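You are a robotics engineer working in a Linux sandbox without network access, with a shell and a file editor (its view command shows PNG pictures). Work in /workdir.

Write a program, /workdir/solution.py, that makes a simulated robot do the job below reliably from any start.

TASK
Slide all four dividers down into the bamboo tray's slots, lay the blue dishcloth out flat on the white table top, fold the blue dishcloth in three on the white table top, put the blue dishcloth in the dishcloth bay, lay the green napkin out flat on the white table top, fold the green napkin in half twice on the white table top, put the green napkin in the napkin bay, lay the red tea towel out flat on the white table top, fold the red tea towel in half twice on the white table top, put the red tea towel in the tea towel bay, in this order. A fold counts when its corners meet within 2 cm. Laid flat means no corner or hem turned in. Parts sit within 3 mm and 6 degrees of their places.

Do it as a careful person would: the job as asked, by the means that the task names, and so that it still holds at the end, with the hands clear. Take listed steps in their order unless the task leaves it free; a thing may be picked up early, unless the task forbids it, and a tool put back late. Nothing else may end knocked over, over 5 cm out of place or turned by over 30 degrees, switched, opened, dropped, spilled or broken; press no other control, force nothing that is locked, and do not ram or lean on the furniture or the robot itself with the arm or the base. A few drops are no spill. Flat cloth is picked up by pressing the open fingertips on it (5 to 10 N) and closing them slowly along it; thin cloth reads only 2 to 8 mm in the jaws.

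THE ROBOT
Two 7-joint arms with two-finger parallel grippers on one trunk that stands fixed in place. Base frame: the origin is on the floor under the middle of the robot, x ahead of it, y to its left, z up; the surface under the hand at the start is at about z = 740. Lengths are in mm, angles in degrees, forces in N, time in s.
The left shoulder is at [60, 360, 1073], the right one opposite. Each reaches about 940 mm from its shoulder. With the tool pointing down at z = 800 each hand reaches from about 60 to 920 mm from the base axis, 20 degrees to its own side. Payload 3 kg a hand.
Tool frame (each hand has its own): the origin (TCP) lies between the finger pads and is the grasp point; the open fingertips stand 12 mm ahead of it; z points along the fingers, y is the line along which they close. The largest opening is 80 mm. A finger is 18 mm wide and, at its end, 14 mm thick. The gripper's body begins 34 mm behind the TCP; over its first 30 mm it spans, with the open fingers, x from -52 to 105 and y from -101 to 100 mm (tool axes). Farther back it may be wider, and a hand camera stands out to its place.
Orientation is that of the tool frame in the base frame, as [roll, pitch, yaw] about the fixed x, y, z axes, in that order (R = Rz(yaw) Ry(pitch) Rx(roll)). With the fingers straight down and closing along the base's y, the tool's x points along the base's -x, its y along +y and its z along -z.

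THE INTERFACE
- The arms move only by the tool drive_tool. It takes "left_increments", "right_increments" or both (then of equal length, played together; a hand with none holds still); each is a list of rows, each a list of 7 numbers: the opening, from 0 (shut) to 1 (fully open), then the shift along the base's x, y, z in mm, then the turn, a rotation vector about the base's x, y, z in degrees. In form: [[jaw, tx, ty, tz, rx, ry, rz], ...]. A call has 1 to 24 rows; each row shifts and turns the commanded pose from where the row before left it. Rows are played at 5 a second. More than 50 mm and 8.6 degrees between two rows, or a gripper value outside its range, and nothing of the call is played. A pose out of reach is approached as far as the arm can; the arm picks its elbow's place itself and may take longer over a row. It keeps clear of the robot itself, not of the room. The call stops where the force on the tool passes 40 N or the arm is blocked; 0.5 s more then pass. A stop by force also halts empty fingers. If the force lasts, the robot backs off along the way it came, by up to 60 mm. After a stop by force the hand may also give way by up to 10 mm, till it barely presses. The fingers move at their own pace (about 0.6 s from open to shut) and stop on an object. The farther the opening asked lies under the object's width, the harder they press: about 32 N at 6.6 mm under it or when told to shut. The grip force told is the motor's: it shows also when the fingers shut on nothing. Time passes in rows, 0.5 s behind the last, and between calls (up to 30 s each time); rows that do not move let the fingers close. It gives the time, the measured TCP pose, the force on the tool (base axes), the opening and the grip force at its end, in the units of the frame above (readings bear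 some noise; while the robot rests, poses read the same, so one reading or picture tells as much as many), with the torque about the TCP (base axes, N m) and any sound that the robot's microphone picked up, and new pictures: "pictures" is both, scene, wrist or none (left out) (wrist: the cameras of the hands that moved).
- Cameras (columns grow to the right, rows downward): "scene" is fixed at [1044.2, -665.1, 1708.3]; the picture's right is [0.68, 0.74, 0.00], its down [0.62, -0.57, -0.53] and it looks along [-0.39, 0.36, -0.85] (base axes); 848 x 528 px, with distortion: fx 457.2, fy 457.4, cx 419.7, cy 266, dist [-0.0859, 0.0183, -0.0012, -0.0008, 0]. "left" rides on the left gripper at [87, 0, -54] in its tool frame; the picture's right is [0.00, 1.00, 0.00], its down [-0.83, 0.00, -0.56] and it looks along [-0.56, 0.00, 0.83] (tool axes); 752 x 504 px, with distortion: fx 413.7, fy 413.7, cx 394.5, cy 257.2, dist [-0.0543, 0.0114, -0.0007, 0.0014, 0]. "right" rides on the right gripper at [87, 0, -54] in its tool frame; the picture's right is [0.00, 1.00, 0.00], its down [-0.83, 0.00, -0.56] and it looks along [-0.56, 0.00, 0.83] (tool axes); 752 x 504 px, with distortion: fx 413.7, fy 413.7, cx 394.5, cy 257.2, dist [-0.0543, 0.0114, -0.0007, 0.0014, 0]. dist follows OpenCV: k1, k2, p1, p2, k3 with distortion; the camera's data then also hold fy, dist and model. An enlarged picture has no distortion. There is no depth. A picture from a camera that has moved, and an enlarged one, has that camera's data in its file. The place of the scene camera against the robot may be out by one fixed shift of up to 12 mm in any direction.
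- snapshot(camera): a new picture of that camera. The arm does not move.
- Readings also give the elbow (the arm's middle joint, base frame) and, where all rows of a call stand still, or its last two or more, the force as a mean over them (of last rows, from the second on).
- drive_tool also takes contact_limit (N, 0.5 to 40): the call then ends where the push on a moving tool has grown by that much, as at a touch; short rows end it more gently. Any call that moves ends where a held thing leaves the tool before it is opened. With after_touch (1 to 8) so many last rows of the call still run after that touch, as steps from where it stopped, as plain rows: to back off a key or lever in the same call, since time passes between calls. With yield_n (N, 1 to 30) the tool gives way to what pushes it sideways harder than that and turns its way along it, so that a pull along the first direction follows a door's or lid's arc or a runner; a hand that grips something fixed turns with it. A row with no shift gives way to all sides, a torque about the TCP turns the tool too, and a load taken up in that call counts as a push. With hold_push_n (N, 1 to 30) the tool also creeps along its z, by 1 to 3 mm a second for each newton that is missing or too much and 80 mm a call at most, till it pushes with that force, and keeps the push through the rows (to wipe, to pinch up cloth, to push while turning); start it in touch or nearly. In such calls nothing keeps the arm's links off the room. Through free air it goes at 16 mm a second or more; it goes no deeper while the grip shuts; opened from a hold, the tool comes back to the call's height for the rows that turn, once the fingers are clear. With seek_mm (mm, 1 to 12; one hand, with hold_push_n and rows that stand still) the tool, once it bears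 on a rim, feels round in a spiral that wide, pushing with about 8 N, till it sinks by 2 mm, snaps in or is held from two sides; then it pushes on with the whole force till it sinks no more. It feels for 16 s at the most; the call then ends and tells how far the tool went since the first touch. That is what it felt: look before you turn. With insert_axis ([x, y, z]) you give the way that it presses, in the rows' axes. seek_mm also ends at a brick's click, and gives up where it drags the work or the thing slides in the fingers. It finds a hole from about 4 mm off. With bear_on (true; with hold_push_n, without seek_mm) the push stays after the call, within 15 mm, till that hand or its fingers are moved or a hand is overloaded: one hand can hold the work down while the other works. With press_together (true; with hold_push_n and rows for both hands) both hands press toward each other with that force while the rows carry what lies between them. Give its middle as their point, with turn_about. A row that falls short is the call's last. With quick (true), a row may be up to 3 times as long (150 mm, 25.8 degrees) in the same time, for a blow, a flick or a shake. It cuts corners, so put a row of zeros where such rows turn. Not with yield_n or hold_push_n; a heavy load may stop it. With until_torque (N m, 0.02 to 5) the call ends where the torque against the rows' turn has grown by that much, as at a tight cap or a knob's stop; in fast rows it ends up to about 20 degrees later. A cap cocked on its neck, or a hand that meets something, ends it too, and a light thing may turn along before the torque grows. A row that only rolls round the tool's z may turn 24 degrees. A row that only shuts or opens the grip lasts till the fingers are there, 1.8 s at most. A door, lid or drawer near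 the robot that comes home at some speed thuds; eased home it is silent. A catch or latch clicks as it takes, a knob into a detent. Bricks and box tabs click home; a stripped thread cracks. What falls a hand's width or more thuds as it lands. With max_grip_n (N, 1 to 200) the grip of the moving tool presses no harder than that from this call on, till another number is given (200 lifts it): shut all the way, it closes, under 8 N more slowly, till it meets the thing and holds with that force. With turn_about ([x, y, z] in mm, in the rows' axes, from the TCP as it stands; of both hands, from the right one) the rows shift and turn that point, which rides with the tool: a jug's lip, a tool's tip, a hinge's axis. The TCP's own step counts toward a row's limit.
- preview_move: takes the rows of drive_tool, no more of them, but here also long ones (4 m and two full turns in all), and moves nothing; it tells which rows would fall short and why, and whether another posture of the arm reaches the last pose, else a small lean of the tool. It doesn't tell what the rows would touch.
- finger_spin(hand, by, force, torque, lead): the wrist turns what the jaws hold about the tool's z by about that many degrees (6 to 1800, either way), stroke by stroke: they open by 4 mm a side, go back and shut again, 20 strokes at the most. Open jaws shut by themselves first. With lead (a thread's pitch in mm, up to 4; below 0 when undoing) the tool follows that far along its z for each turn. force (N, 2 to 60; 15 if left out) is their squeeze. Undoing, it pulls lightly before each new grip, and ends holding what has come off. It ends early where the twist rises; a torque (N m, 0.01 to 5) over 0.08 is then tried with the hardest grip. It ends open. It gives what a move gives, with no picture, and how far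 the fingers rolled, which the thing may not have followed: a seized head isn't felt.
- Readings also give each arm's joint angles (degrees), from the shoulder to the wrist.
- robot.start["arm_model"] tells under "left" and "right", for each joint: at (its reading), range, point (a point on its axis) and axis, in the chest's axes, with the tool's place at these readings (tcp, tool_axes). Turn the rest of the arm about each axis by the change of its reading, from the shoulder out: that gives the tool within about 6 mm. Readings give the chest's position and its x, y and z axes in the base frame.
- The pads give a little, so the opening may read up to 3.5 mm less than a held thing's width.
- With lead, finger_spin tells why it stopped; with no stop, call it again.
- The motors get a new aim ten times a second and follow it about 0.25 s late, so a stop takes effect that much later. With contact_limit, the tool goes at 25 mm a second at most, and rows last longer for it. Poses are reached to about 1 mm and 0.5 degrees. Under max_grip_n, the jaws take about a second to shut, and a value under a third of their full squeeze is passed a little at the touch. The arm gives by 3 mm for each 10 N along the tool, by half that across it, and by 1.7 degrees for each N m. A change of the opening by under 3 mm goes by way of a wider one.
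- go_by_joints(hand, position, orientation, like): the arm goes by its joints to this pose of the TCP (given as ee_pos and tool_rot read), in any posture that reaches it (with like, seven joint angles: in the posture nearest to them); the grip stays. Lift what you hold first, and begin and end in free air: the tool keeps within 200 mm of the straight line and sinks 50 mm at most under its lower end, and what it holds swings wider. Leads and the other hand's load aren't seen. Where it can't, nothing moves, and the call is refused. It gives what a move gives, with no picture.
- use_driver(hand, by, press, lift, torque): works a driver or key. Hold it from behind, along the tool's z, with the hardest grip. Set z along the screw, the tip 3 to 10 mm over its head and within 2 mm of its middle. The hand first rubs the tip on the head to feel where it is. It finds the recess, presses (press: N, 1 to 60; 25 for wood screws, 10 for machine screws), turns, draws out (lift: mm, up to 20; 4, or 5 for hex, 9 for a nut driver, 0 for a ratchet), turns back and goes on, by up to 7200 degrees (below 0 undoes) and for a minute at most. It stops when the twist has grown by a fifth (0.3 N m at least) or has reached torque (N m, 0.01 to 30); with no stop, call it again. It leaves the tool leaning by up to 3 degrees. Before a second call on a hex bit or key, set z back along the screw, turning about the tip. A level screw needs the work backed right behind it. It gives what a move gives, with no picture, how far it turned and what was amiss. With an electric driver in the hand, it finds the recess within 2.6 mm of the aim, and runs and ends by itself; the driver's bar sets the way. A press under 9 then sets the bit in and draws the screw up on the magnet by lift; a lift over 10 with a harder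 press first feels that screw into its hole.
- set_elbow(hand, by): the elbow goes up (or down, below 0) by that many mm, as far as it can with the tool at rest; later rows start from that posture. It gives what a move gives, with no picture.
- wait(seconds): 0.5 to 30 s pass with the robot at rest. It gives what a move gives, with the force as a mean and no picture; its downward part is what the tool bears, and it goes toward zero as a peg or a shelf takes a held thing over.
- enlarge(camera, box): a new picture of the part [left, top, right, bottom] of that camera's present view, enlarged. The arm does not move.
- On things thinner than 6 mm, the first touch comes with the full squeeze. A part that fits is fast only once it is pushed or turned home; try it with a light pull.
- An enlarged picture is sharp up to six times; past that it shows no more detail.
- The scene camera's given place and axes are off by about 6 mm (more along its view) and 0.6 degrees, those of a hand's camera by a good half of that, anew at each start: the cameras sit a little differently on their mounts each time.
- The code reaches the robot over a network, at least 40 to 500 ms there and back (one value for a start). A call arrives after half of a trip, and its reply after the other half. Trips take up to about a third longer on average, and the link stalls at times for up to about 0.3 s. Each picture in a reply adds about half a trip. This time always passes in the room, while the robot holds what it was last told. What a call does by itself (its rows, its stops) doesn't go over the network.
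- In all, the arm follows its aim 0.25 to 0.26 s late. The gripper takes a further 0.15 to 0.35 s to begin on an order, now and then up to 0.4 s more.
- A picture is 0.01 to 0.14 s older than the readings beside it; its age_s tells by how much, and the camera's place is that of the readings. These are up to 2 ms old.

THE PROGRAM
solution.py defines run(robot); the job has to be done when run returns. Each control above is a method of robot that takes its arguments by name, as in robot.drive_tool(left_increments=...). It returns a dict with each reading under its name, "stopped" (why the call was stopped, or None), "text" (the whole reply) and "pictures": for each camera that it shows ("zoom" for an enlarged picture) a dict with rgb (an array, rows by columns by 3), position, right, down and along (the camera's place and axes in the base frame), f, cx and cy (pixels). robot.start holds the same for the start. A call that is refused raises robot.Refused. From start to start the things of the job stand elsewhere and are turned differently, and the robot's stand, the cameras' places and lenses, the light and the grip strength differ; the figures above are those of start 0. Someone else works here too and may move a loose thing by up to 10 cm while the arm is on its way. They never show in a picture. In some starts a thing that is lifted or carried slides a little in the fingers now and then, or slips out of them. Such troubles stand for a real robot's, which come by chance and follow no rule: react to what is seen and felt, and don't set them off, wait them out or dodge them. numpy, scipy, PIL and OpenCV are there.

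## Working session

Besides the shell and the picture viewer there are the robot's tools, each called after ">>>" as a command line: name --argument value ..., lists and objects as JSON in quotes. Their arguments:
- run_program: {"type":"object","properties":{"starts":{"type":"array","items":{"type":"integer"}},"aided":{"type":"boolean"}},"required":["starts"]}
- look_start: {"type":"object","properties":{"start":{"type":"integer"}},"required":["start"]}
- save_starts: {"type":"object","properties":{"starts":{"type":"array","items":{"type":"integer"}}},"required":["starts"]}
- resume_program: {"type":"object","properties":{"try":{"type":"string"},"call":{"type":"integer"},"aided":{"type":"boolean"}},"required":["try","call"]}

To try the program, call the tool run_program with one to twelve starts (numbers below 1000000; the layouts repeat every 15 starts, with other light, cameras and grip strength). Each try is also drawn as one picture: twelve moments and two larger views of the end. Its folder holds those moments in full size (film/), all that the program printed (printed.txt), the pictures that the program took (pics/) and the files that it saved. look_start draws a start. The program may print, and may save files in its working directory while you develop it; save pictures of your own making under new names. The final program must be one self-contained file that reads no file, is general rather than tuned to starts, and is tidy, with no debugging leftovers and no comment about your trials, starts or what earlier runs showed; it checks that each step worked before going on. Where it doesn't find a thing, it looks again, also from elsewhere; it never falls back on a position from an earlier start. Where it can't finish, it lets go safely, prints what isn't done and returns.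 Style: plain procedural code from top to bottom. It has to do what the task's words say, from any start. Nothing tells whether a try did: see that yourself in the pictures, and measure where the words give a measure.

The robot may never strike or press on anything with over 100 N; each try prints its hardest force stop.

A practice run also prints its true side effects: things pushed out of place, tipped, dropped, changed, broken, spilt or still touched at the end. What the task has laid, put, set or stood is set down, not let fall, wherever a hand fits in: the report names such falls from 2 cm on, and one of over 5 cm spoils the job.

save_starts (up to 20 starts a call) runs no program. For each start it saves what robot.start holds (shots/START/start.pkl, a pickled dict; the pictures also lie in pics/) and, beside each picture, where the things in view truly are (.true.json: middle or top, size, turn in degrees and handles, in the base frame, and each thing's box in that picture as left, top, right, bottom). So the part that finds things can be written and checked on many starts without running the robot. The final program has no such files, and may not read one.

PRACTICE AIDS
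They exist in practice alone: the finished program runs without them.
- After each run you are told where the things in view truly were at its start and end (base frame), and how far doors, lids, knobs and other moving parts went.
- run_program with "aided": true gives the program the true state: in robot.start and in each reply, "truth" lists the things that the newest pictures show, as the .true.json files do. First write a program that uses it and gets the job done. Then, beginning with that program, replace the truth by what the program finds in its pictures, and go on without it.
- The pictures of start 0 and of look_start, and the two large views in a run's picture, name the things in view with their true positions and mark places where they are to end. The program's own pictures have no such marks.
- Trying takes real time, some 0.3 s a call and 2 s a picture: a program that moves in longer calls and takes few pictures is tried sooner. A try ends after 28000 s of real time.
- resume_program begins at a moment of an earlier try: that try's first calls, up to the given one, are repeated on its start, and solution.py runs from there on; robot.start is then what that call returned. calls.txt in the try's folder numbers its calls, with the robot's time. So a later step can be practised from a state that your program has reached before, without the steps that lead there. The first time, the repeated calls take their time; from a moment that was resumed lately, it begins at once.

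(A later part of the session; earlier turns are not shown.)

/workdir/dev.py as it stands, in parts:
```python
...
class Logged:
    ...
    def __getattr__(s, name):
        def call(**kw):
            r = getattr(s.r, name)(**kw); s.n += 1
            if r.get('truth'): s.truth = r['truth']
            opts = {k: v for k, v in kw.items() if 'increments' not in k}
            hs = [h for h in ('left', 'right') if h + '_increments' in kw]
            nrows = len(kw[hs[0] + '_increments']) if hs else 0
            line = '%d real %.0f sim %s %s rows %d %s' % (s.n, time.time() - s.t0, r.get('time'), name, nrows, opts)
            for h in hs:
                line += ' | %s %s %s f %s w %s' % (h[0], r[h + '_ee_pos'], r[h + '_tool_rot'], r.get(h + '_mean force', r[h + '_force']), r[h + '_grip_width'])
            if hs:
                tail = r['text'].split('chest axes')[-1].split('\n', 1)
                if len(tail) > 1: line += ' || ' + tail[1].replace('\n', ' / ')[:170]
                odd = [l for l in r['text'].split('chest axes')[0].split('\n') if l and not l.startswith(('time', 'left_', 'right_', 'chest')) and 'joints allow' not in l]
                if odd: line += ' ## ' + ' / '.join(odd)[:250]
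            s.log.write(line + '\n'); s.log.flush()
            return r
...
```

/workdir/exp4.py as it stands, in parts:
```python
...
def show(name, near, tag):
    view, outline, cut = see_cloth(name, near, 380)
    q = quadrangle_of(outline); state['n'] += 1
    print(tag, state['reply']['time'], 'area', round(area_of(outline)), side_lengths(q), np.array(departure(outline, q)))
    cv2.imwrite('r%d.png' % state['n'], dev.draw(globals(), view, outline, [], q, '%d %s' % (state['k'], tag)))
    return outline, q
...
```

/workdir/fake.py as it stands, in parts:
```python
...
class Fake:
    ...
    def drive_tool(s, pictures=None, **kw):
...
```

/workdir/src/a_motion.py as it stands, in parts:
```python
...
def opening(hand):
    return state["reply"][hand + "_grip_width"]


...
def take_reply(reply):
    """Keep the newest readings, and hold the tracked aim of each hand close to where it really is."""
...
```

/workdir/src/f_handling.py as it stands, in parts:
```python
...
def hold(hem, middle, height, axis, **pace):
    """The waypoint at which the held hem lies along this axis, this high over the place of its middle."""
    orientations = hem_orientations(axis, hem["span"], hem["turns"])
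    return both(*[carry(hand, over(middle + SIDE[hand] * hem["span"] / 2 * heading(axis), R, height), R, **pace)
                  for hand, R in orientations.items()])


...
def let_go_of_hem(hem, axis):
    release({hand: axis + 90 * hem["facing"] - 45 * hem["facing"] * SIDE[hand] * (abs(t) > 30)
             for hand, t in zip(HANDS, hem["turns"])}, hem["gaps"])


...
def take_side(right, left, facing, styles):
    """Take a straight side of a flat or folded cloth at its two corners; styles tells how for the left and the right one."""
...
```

View /workdir/tmp/m.png

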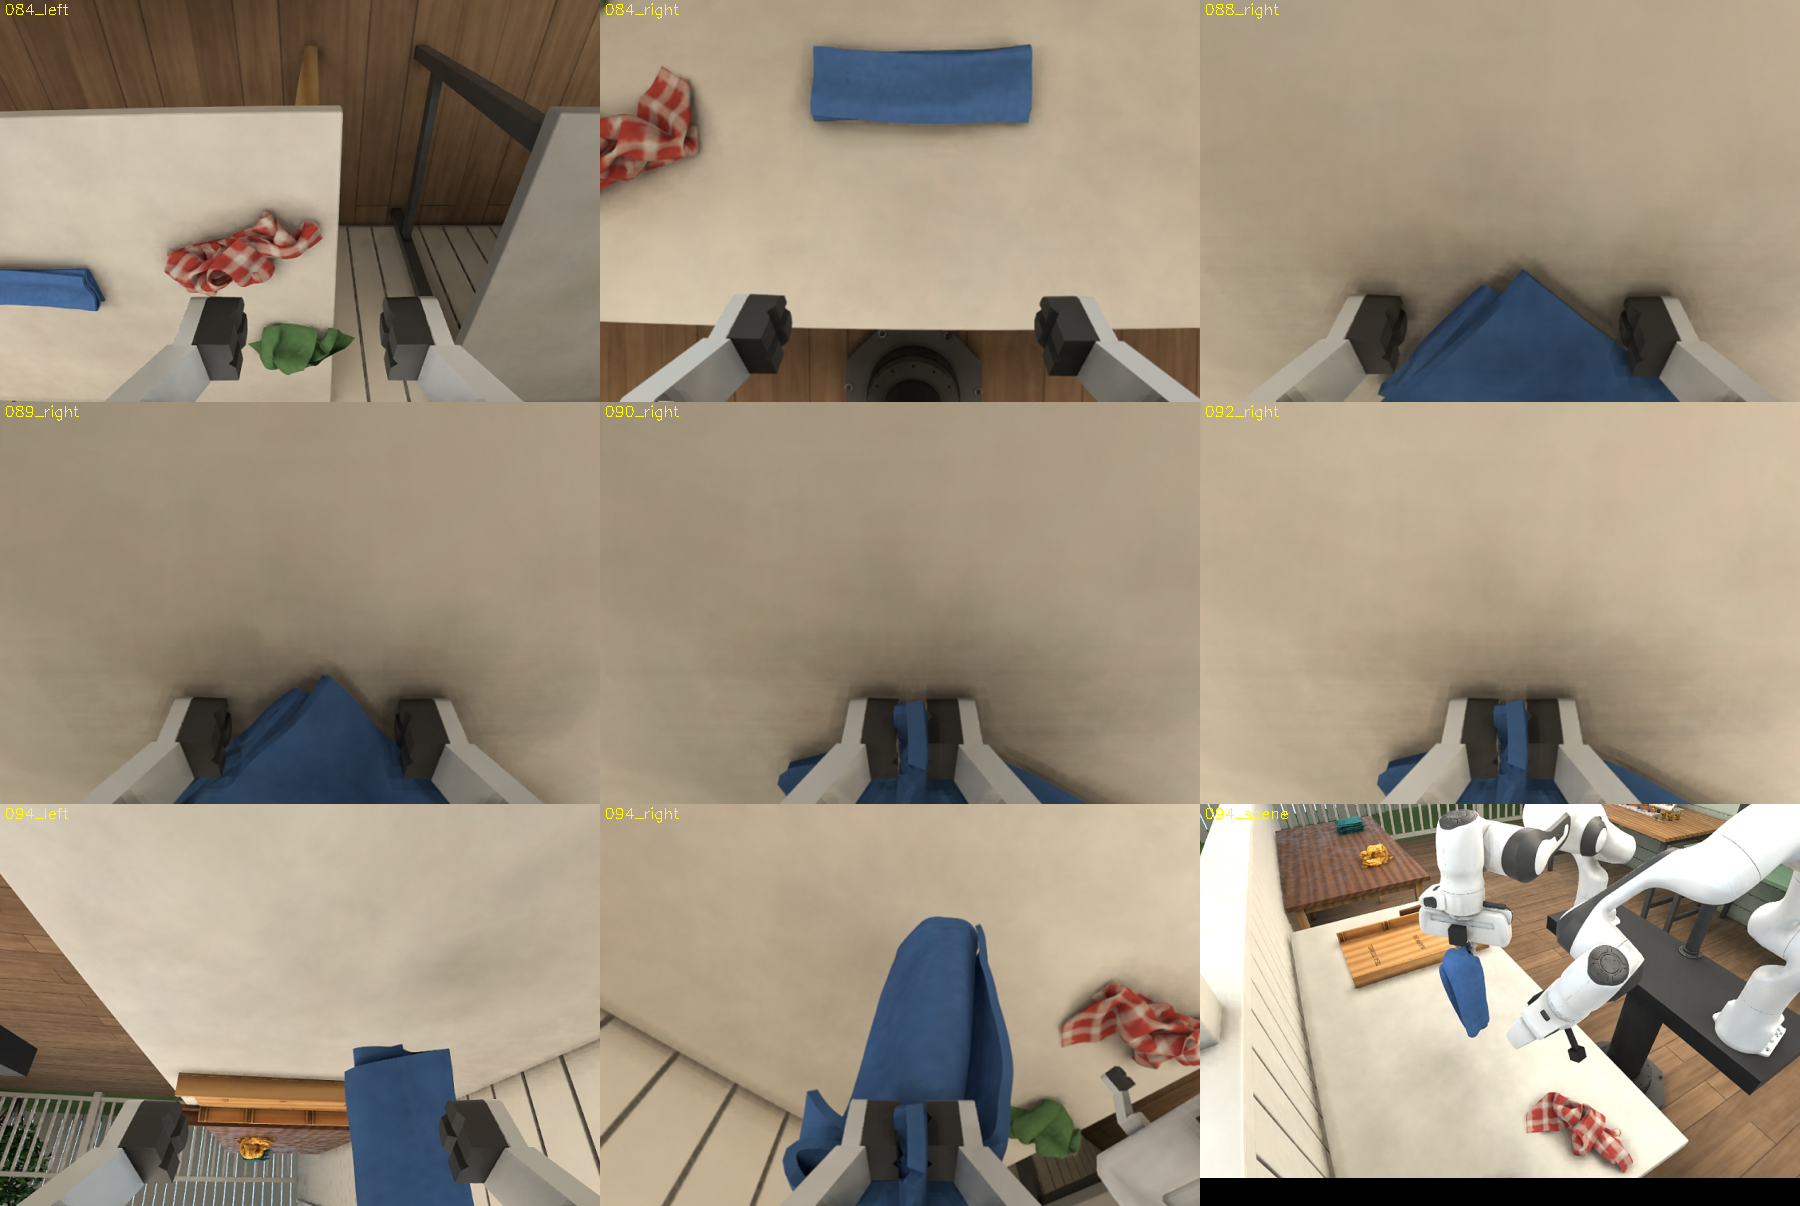

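```bash
cd /workdir && python3 - <<'E'
s=open('dev.py').read()
s=s.replace("r[h + '_grip_width'])\n","r[h + '_grip_width']) + ' j ' + str([round(a) for a in r[h + '_joint angles']])\n")
s+='''
def resumed(ns, robot, edge=460, y=-505):
    robot = Logged(robot); ns['begin'](robot); st = ns['state']
    st.update(edge=edge, tray=np.array([752., y, 740, 0, 0, 0]), drop=5, n=0, k=0); st['way round'] = 1
    return robot
def zoom(ns, p, half=110):
    st = ns['state']; cam = st['scene']; c = ns['project'](cam, np.array(p, float))
    r = st['robot'].enlarge(camera='scene', box=[int(max(c[0] - half, 0)), int(max(c[1] - half * 0.62, 0)), int(min(c[0] + half, 848)), int(min(c[1] + half * 0.62, 528))])
    st['z'] = st.get('z', 0) + 1
    cv2.imwrite('z%02d.png' % st['z'], r['pictures']['zoom']['rgb'][..., ::-1])
'''
open('dev.py','w').write(s)
E
cat > res1.py <<'E'
exec(open('/workdir/exp4.py').read().split('def run(')[0])
def shake(d, n=3):
    rows = [[0, *d, 0, 0, 0]] + [[0, *(-2 * np.array(d)).tolist(), 0, 0, 0], [0, *(2 * np.array(d)).tolist(), 0, 0, 0]] * n + [[0, *(-1 * np.array(d)).tolist(), 0, 0, 0]] + [[0] * 7] * 5
    take_reply(state['robot'].drive_tool(left_increments=rows, right_increments=rows, quick=True)); print('shake', d, opening('left'), opening('right'), state['reply']['stopped'])
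def run(robot):
    robot = dev.resumed(globals(), robot); name = 'green napkin'
    state['scene'] = robot.snapshot(camera='scene')['pictures']['scene']
    outline, q = show(name, np.array([650, 0, TABLE]), 'start')
    hem = take_side(q[1], q[2], -1, [('astride', 15, 58)] * 2)
    if not hem: return
    mid = np.array([640, 0, TABLE])
    go(hold(hem, hem['middle'], 110, hem['axis']), hold(hem, mid, 300, 90), hold(hem, mid, 300, 90, rows=5))
    p = mid + [0, 0, 130]
    dev.zoom(globals(), p); robot.wait(seconds=4); dev.zoom(globals(), p)
    shake([20., 0, 0]); dev.zoom(globals(), p)
    shake([40., 0, 0]); dev.zoom(globals(), p)
    shake([0., 0, 35]); dev.zoom(globals(), p)
    shake([70., 0, 0], 2); dev.zoom(globals(), p)
    start = np.array([510, 0, TABLE]); end = start + [270, 0, 0]
    go(hold(hem, start, 250, 90, speed=150), hold(hem, start, 245, 90, rows=3), hold(hem, end - [60, 0, 0], 28, 90, speed=200), hold(hem, end, 5, 90, speed=150))
    let_go_of_hem(hem, 90)
    outline, q = show(name, np.array([650, 0, TABLE]), 'laid')
E
cp res1.py solution.py; sed -n 30,36p runs/015_start82/calls.txt
```

```text
30 89.8 s drive_tool
31 92.7 s drive_tool
32 93.8 s drive_tool
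33 97.9 s drive_tool
34 102.0 s drive_tool
35 103.5 s drive_tool
36 105.3 s drive_tool
```

>>> resume_program --try "runs/015_start82" --call 33

```text
start 82: the program ran to its end; ended at 155 s after 23 calls; force stops 2, the hardest at 40 N; side effects: none; picture: runs/016_start82/film.png
truly, at the start (base frame, mm): tray divider middle [542.0, -163.0, 760.0], turned -100.0 degrees; tray divider middle [637.0, -81.0, 760.0], turned -93.0 degrees; tray divider middle [835.0, -141.0, 760.0], turned -89.0 degrees; tray divider middle [715.0, -115.0, 760.0], turned -91.0 degrees; blue dishcloth middle [554.0, 134.0, 755.0]; white table top top [820.0, -150.0, 740.0], turned -90.0 degrees; dishcloth bay top [575.0, -505.0, 745.0], turned -90.0 degrees; green napkin middle [803.0, 166.0, 759.0]; napkin bay top [725.0, -505.0, 745.0], turned -90.0 degrees; red tea towel middle [648.0, 387.0, 761.0]; tea towel bay top [902.0, -505.0, 745.0], turned -90.0 degrees; bamboo drawer tray middle [752.0, -505.0, 763.0], turned -90.0 degrees
truly, at the end (base frame, mm): tray divider middle [565.0, -718.0, 772.0], turned 178.0 degrees; tray divider middle [573.0, -695.0, 771.0], turned 178.0 degrees; tray divider middle [575.0, -674.0, 761.0], turned 179.0 degrees; blue dishcloth middle [795.0, -543.0, 770.0]; white table top top [820.0, -150.0, 740.0], turned -90.0 degrees; dishcloth bay top [576.0, -505.0, 745.0], turned -90.0 degrees; green napkin middle [663.0, -12.0, 742.0]; napkin bay top [726.0, -505.0, 745.0], turned -90.0 degrees; red tea towel middle [648.0, 387.0, 761.0]; tea towel bay top [902.0, -505.0, 745.0], turned -90.0 degrees
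```

```bash
cd /workdir; ls; ls runs/016_start82; cat runs/016_start82/notes.txt; cat res1.py
```

```text
__pycache__
crop.py
dev.py
exp.py
exp2.py
exp3.py
exp4.py
fake.py
fake2.py
lib0.py
mont.py
old
old_f_handling.txt
pics
res1.py
rounds.py
runs
shots
show.sh
solution.py
src
start0
t1.py
t2.py
t3.py
t4.py
t5.py
ti.sh
tmp
calls.log
calls.txt
film
film.png
notes.txt
pics
printed.txt
r1.png
r2.png
solution.py
z01.png
z02.png
z03.png
z04.png
z05.png
z06.png
[2] start 102.0 area 49648 [287.07 251.33 124.65 293.2 ] [24.02 45.86]
[7] pinch [58, 58] 1 [752.2   7.6 753.    6.6] [752.4   6.4   1.1 753.3   7.5   2.3] 7.3
[12] shake [20.0, 0, 0] 1.1 2.3 None
[14] shake [40.0, 0, 0] 1.1 2.3 None
[16] shake [0.0, 0, 35] 1.1 2.3 None
[18] shake [70.0, 0, 0] 1.1 2.3 None
[23] laid 154.9 area 59495 [232.18 232.87 253.92 263.48] [28.04 25.58]
exec(open('/workdir/exp4.py').read().split('def run(')[0])
def shake(d, n=3):
    rows = [[0, *d, 0, 0, 0]] + [[0, *(-2 * np.array(d)).tolist(), 0, 0, 0], [0, *(2 * np.array(d)).tolist(), 0, 0, 0]] * n + [[0, *(-1 * np.array(d)).tolist(), 0, 0, 0]] + [[0] * 7] * 5
    take_reply(state['robot'].drive_tool(left_increments=rows, right_increments=rows, quick=True)); print('shake', d, opening('left'), opening('right'), state['reply']['stopped'])
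def run(robot):
    robot = dev.resumed(globals(), robot); name = 'green napkin'
    state['scene'] = robot.snapshot(camera='scene')['pictures']['scene']
    outline, q = show(name, np.array([650, 0, TABLE]), 'start')
    hem = take_side(q[1], q[2], -1, [('astride', 15, 58)] * 2)
    if not hem: return
    mid = np.array([640, 0, TABLE])
    go(hold(hem, hem['middle'], 110, hem['axis']), hold(hem, mid, 300, 90), hold(hem, mid, 300, 90, rows=5))
    p = mid + [0, 0, 130]
    dev.zoom(globals(), p); robot.wait(seconds=4); dev.zoom(globals(), p)
    shake([20., 0, 0]); dev.zoom(globals(), p)
    shake([40., 0, 0]); dev.zoom(globals(), p)
    shake([0., 0, 35]); dev.zoom(globals(), p)
    shake([70., 0, 0], 2); dev.zoom(globals(), p)
    start = np.array([510, 0, TABLE]); end = start + [270, 0, 0]
    go(hold(hem, start, 250, 90, speed=150), hold(hem, start, 245, 90, rows=3), hold(hem, end - [60, 0, 0], 28, 90, speed=200), hold(hem, end, 5, 90, speed=150))
    let_go_of_hem(hem, 90)
    outline, q = show(name, np.array([650, 0, TABLE]), 'laid')
```

```bash
cd /workdir; wc -l src/*.py; cat src/a_motion.py src/b_camera.py
```

```text
  175 src/a_motion.py
  111 src/b_camera.py
  238 src/c_wood.py
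  332 src/d_dividers.py
  120 src/e_outline.py
  339 src/f_handling.py
 1315 total
import math

import cv2
import numpy as np
from scipy import ndimage, optimize
from scipy.spatial.transform import Rotation

# Lengths are in mm, angles in degrees, forces in N; places are in the robot's base frame.
HANDS = ("left", "right")
DOWN = np.diag([-1.0, 1.0, -1.0])
UP = np.array([0.0, 0.0, 1.0])
SHOULDER = {"left": np.array([60.0, 360.0, 1073.0]), "right": np.array([60.0, -360.0, 1073.0])}
CAMERA_IN_TOOL = np.array([87.0, 0.0, -54.0])
CAMERA_PITCH = 34.3
FINGERTIP = 12.0
TABLE = 740.0

state = {}


# ---------------------------------------------------------------- geometry

def unit(v):
    return np.asarray(v, float) / max(np.linalg.norm(v), 1e-9)


def heading(angle):
    return np.array([math.cos(math.radians(angle)), math.sin(math.radians(angle)), 0.0])


def bearing(v):
    return math.degrees(math.atan2(v[1], v[0]))


def wrap(angle, period=360.0):
    return (angle + period / 2) % period - period / 2


def turn(axis, angle):
    return Rotation.from_rotvec(unit(axis) * angle, degrees=True).as_matrix()


def at(p, z):
    return np.array([p[0], p[1], z], float)


def tool(yaw, lean=0.0, toward=0.0):
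    """Fingers down, turned by yaw, their tips then swung by lean toward the given bearing."""
    return turn(heading(toward - 90), lean) @ turn(UP, yaw) @ DOWN


def reach_margin(hand, p, R):
    """How much farther the arm could stretch at this tool pose."""
    flange = np.asarray(p) - 207 * R[:, 2] - SHOULDER[hand]
    along = flange @ R[:, 2]
    return 700 - math.hypot(along, np.linalg.norm(flange - along * R[:, 2]) - 88)


# ---------------------------------------------------------------- motion

def position(hand):
    return np.array(state["reply"][hand + "_ee_pos"], float)


def orientation(hand):
    return Rotation.from_euler("xyz", state["reply"][hand + "_tool_rot"], degrees=True).as_matrix()


def opening(hand):
    return state["reply"][hand + "_grip_width"]


def aim(hand):
    return state["aim"][hand]


def take_reply(reply):
    """Keep the newest readings, and hold the tracked aim of each hand close to where it really is."""
    state["reply"] = reply
    for hand in HANDS:
        p, R, jaw = aim(hand)
        miss = position(hand) - p
        twist = Rotation.from_matrix(orientation(hand) @ R.T).as_rotvec()
        gain = 1.0 if np.linalg.norm(miss) > 2.5 or np.linalg.norm(twist) > 0.02 else 0.3
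        state["aim"][hand] = (p + gain * miss, Rotation.from_rotvec(gain * twist).as_matrix() @ R, jaw)
    return reply


def way(hand, p=None, R=None, jaw=None, speed=240.0, rows=1):
    """A waypoint of one hand; what is left out stays as it is. jaw is the opening in mm."""
    return {hand: (p, R, jaw), "speed": speed, "rows": rows}


def both(*ways):
    """Waypoints of different hands, to be reached together."""
    joined = {key: value for w in ways for key, value in w.items()}
    return {**joined, "speed": min(w["speed"] for w in ways), "rows": max(w["rows"] for w in ways)}


def yaw_and_swing(hand, R):
    """An orientation as a turn about the vertical, within the wrist's range, followed by a swing of the fingers."""
    quaternion = Rotation.from_matrix(R @ DOWN).as_quat()
    middle = 40.0 if hand == "right" else -40.0
    yaw = middle + wrap(2 * bearing(quaternion[[3, 2]]) - middle)
    return np.r_[yaw, Rotation.from_matrix(R @ tool(yaw).T).as_rotvec(degrees=True)]


def go(*ways, pictures=None, tries=3, **options):
    """Drive through the waypoints in as few calls as possible; a plain move that falls short is taken up again."""
    hands = [h for h in HANDS if any(h in w for w in ways)]
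    quick = any(w["speed"] > 250 for w in ways)
    now = dict(state["aim"])
    steps = []
    for w in ways:
        legs, count = {}, w["rows"]
        for h in hands:
            goal = [now[h][i] if v is None else v for i, v in enumerate(w.get(h, (None,) * 3))]
            legs[h] = [np.r_[p, yaw_and_swing(h, R), jaw] for p, R, jaw in (now[h], goal)]
            change = legs[h][1] - legs[h][0]
            count = max(count, math.ceil(np.linalg.norm(change[:3]) * 5 / w["speed"] - 1e-6),
                        math.ceil(1.1 * np.linalg.norm(change[3:7]) / (8.0 * max(1.0, w["speed"] / 250))))
        for k in range(count):
            rows = {}
            for h, (first, last) in legs.items():
                v = first + (last - first) * (k + 1) / count
                R = Rotation.from_rotvec(v[4:7], degrees=True).as_matrix() @ tool(v[3])
                spin = Rotation.from_matrix(R @ now[h][1].T).as_rotvec(degrees=True)
                rows[h] = [float(np.clip(v[7] / 80, 0, 1)), *map(float, v[:3] - now[h][0]), *map(float, spin)]
                now[h] = (v[:3], R, v[7])
            steps.append((rows, dict(now)))
    for first in range(0, len(steps), 24):
        part = steps[first:first + 24]
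        arguments = {h + "_increments": [rows[h] for rows, _ in part] for h in hands}
        if pictures and first + 24 >= len(steps):
            arguments["pictures"] = pictures
        state["aim"] = {**state["aim"], **{h: part[-1][1][h] for h in hands}}
        reply = take_reply(state["robot"].drive_tool(**arguments, **options, **({"quick": True} if quick else {})))
        if reply["stopped"]:
            break
        misses = [max(np.linalg.norm(position(h) - aims[h][0]) for h in hands) for _, aims in part]
        if misses[-1] > 15 and tries > 1 and not options:
            print("short", np.round(misses), tries)
            rest = steps[first + int(np.argmin(misses)):]
            return go(*[both(*[way(h, *aims[h]) for h in hands]) for _, aims in rest], pictures=pictures, tries=tries - 1)
    return reply


def begin(robot):
    state.update(robot=robot, reply=robot.start, aim={}, filled=[], mount={h: np.zeros(6) for h in HANDS})
    for hand in HANDS:
        shut = robot.start[hand + "_finger_force"] > 5
        state["aim"][hand] = (position(hand), orientation(hand), 0.0 if shut else min(opening(hand), 80.0))


def camera_pose(p, yaw, tilt=0.0):
    """The tool pose that puts a hand's camera at p, looking down; tilt swings its view toward yaw."""
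    R = tool(yaw, tilt - CAMERA_PITCH, yaw)
    return np.asarray(p, float) - R @ CAMERA_IN_TOOL, R


def park(hand):
    side = 1 if hand == "left" else -1
    return way(hand, [420, 470 * side, 1050], tool(0), speed=450)


def viewpoint(hand, target, height, yaw, tilts=(0, 12, 24, 34)):
    """A tool pose in reach from which the camera has the target in view, as steeply as can be."""
    inward = unit(at(SHOULDER[hand] - at(target, 0), 0))
    for shift in range(0, 600, 20):
        for tilt in tilts:
            eye = at(target, TABLE + height) - heading(yaw) * height * math.tan(math.radians(tilt)) * 0.85
            p, R = camera_pose(eye + shift * inward, yaw, tilt)
            if reach_margin(hand, p, R) > 8:
                return p, R
    return p, R


# ---------------------------------------------------------------- cameras

def project(cam, points):
    """Pixel coordinates of points of the base frame."""
    d = np.asarray(points, float) - cam["position"]
    depth = np.maximum(d @ cam["along"], 1.0)
    x, y = np.clip(d @ cam["right"] / depth, -1.4, 1.4), np.clip(d @ cam["down"] / depth, -1.4, 1.4)
    if cam.get("dist") is not None:
        k1, k2, p1, p2, k3 = cam["dist"]
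        r2 = x * x + y * y
        gain = 1 + r2 * (k1 + r2 * (k2 + r2 * k3))
        x, y = (x * gain + 2 * p1 * x * y + p2 * (r2 + 2 * x * x),
                y * gain + p1 * (r2 + 2 * y * y) + 2 * p2 * x * y)
    return np.stack([cam["f"] * x + cam["cx"], cam.get("fy", cam["f"]) * y + cam["cy"]], -1)


def sample(image, pixels, outside=0):
    """Values of a picture at an array of pixel coordinates."""
    pixels = np.asarray(pixels, np.float32)
    grid = pixels.reshape(-1, pixels.shape[-2], 2)
    values = cv2.remap(image, grid, None, cv2.INTER_LINEAR, borderValue=(outside,) * 3)
    return values.reshape(pixels.shape[:-1] + image.shape[2:])


def plane_grid(box, z, step=1.0):
    """Points of a level plane; rows run along x and columns along y."""
    xs, ys = np.meshgrid(np.arange(box[0], box[1], step), np.arange(box[2], box[3], step), indexing="ij")
    return np.stack([xs, ys, np.full_like(xs, z, dtype=float)], -1)


def remounted(cam, mount):
    """The camera shifted and turned in its own axes by three lengths and three angles."""
    axes = np.column_stack([cam["right"], cam["down"], cam["along"]])
    turned = axes @ Rotation.from_rotvec(mount[3:], degrees=True).as_matrix()
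    return {**cam, "position": cam["position"] + axes @ mount[:3],
            "right": turned[:, 0], "down": turned[:, 1], "along": turned[:, 2]}


def finger_mask(cam, gap):
    """The pixels of a hand's camera that its own fingers may cover."""
    c, s = math.cos(math.radians(CAMERA_PITCH)), math.sin(math.radians(CAMERA_PITCH))
    own = {**cam, "position": CAMERA_IN_TOOL, "right": np.array([0.0, 1.0, 0.0]),
           "down": np.array([-c, 0.0, -s]), "along": np.array([-s, 0.0, c])}
    mask = np.zeros(cam["rgb"].shape[:2], np.uint8)
    for side in (-1, 1):
        corners = [(x, side * (gap / 2 + y), z) for x in (-12, 12)
                   for y, z in ((-4, 14), (17, 14), (-4, -10), (18, -3), (4, -30), (38, -30))]
        cv2.fillConvexPoly(mask, cv2.convexHull(np.int32(project(own, corners))), 1)
    return mask > 0


def make_view(cam, gap):
    """A hand's picture with the table's colour taken as white, and the pixels that can be trusted."""
    valid = ~finger_mask(cam, gap)
    rgb = cam["rgb"].astype(np.float32) + 4
    spread = np.log(rgb.max(2) / rgb.min(2))
    light = rgb.mean(2)
    pale = valid & (spread < 0.33) & (light > 0.6 * np.percentile(light[valid], 90)) & (rgb.max(2) < 250)
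    white = np.median(rgb[pale], 0) if pale.sum() > 2000 else np.full(3, np.percentile(light, 90))
    colour = (rgb / white).astype(np.float32)
    logs = np.log(cv2.GaussianBlur(colour, (0, 0), 0.7))
    return {**cam, "colour": colour, "logs": logs, "valid": valid.astype(np.float32)}


def view_of(hand):
    """The newest picture of a hand's camera, ready for measuring."""
    cam = remounted(state["reply"]["pictures"][hand], state["mount"][hand])
    return make_view(cam, opening(hand))


def look(hand, target, height, yaw, *others, tilts=(0, 12, 24, 34)):
    """Bring a hand's camera over the target and take a picture; others are waypoints of the other hand."""
    go(both(way(hand, *viewpoint(hand, target, height, yaw, tilts), 80, speed=450), *others), pictures="wrist")
    return view_of(hand)


def seen(view, points):
    return sample(view["valid"], project(view, points)) > 0.99


def hue_and_depth(logs):
    """The hue (0 is red, 45 orange, 90 yellow) and the depth of a colour, whatever the light on it."""
    red, yellow = logs[..., 0] - logs[..., 1], logs[..., 1] - logs[..., 2]
    return np.degrees(np.arctan2(yellow, red)), np.hypot(red, yellow)


def is_bamboo(logs):
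    hue, depth = hue_and_depth(logs)
    return (hue > 47) & (hue < 80) & (depth > 0.3)


def is_walnut(logs):
    hue, depth = hue_and_depth(logs)
    return (hue > 8) & (hue < 44) & (depth > 0.17)


def is_table(logs):
    return (np.ptp(logs, axis=-1) < 0.22) & (logs.mean(-1) > -1.1)


def table_map(views, box, z, step, test):
    """Per point of a level plane, the share of the pictures showing it in which it passes the test; nan if none does."""
    grid = plane_grid(box, z, step)
    votes, count = 0.0, 0.0
    for view in views:
        pixels = project(view, grid)
        shown = sample(view["valid"], pixels) > 0.99
        votes, count = votes + shown * test(sample(view["logs"], pixels)), count + shown
    return np.where(count > 0, votes / np.maximum(count, 1), np.nan)
```

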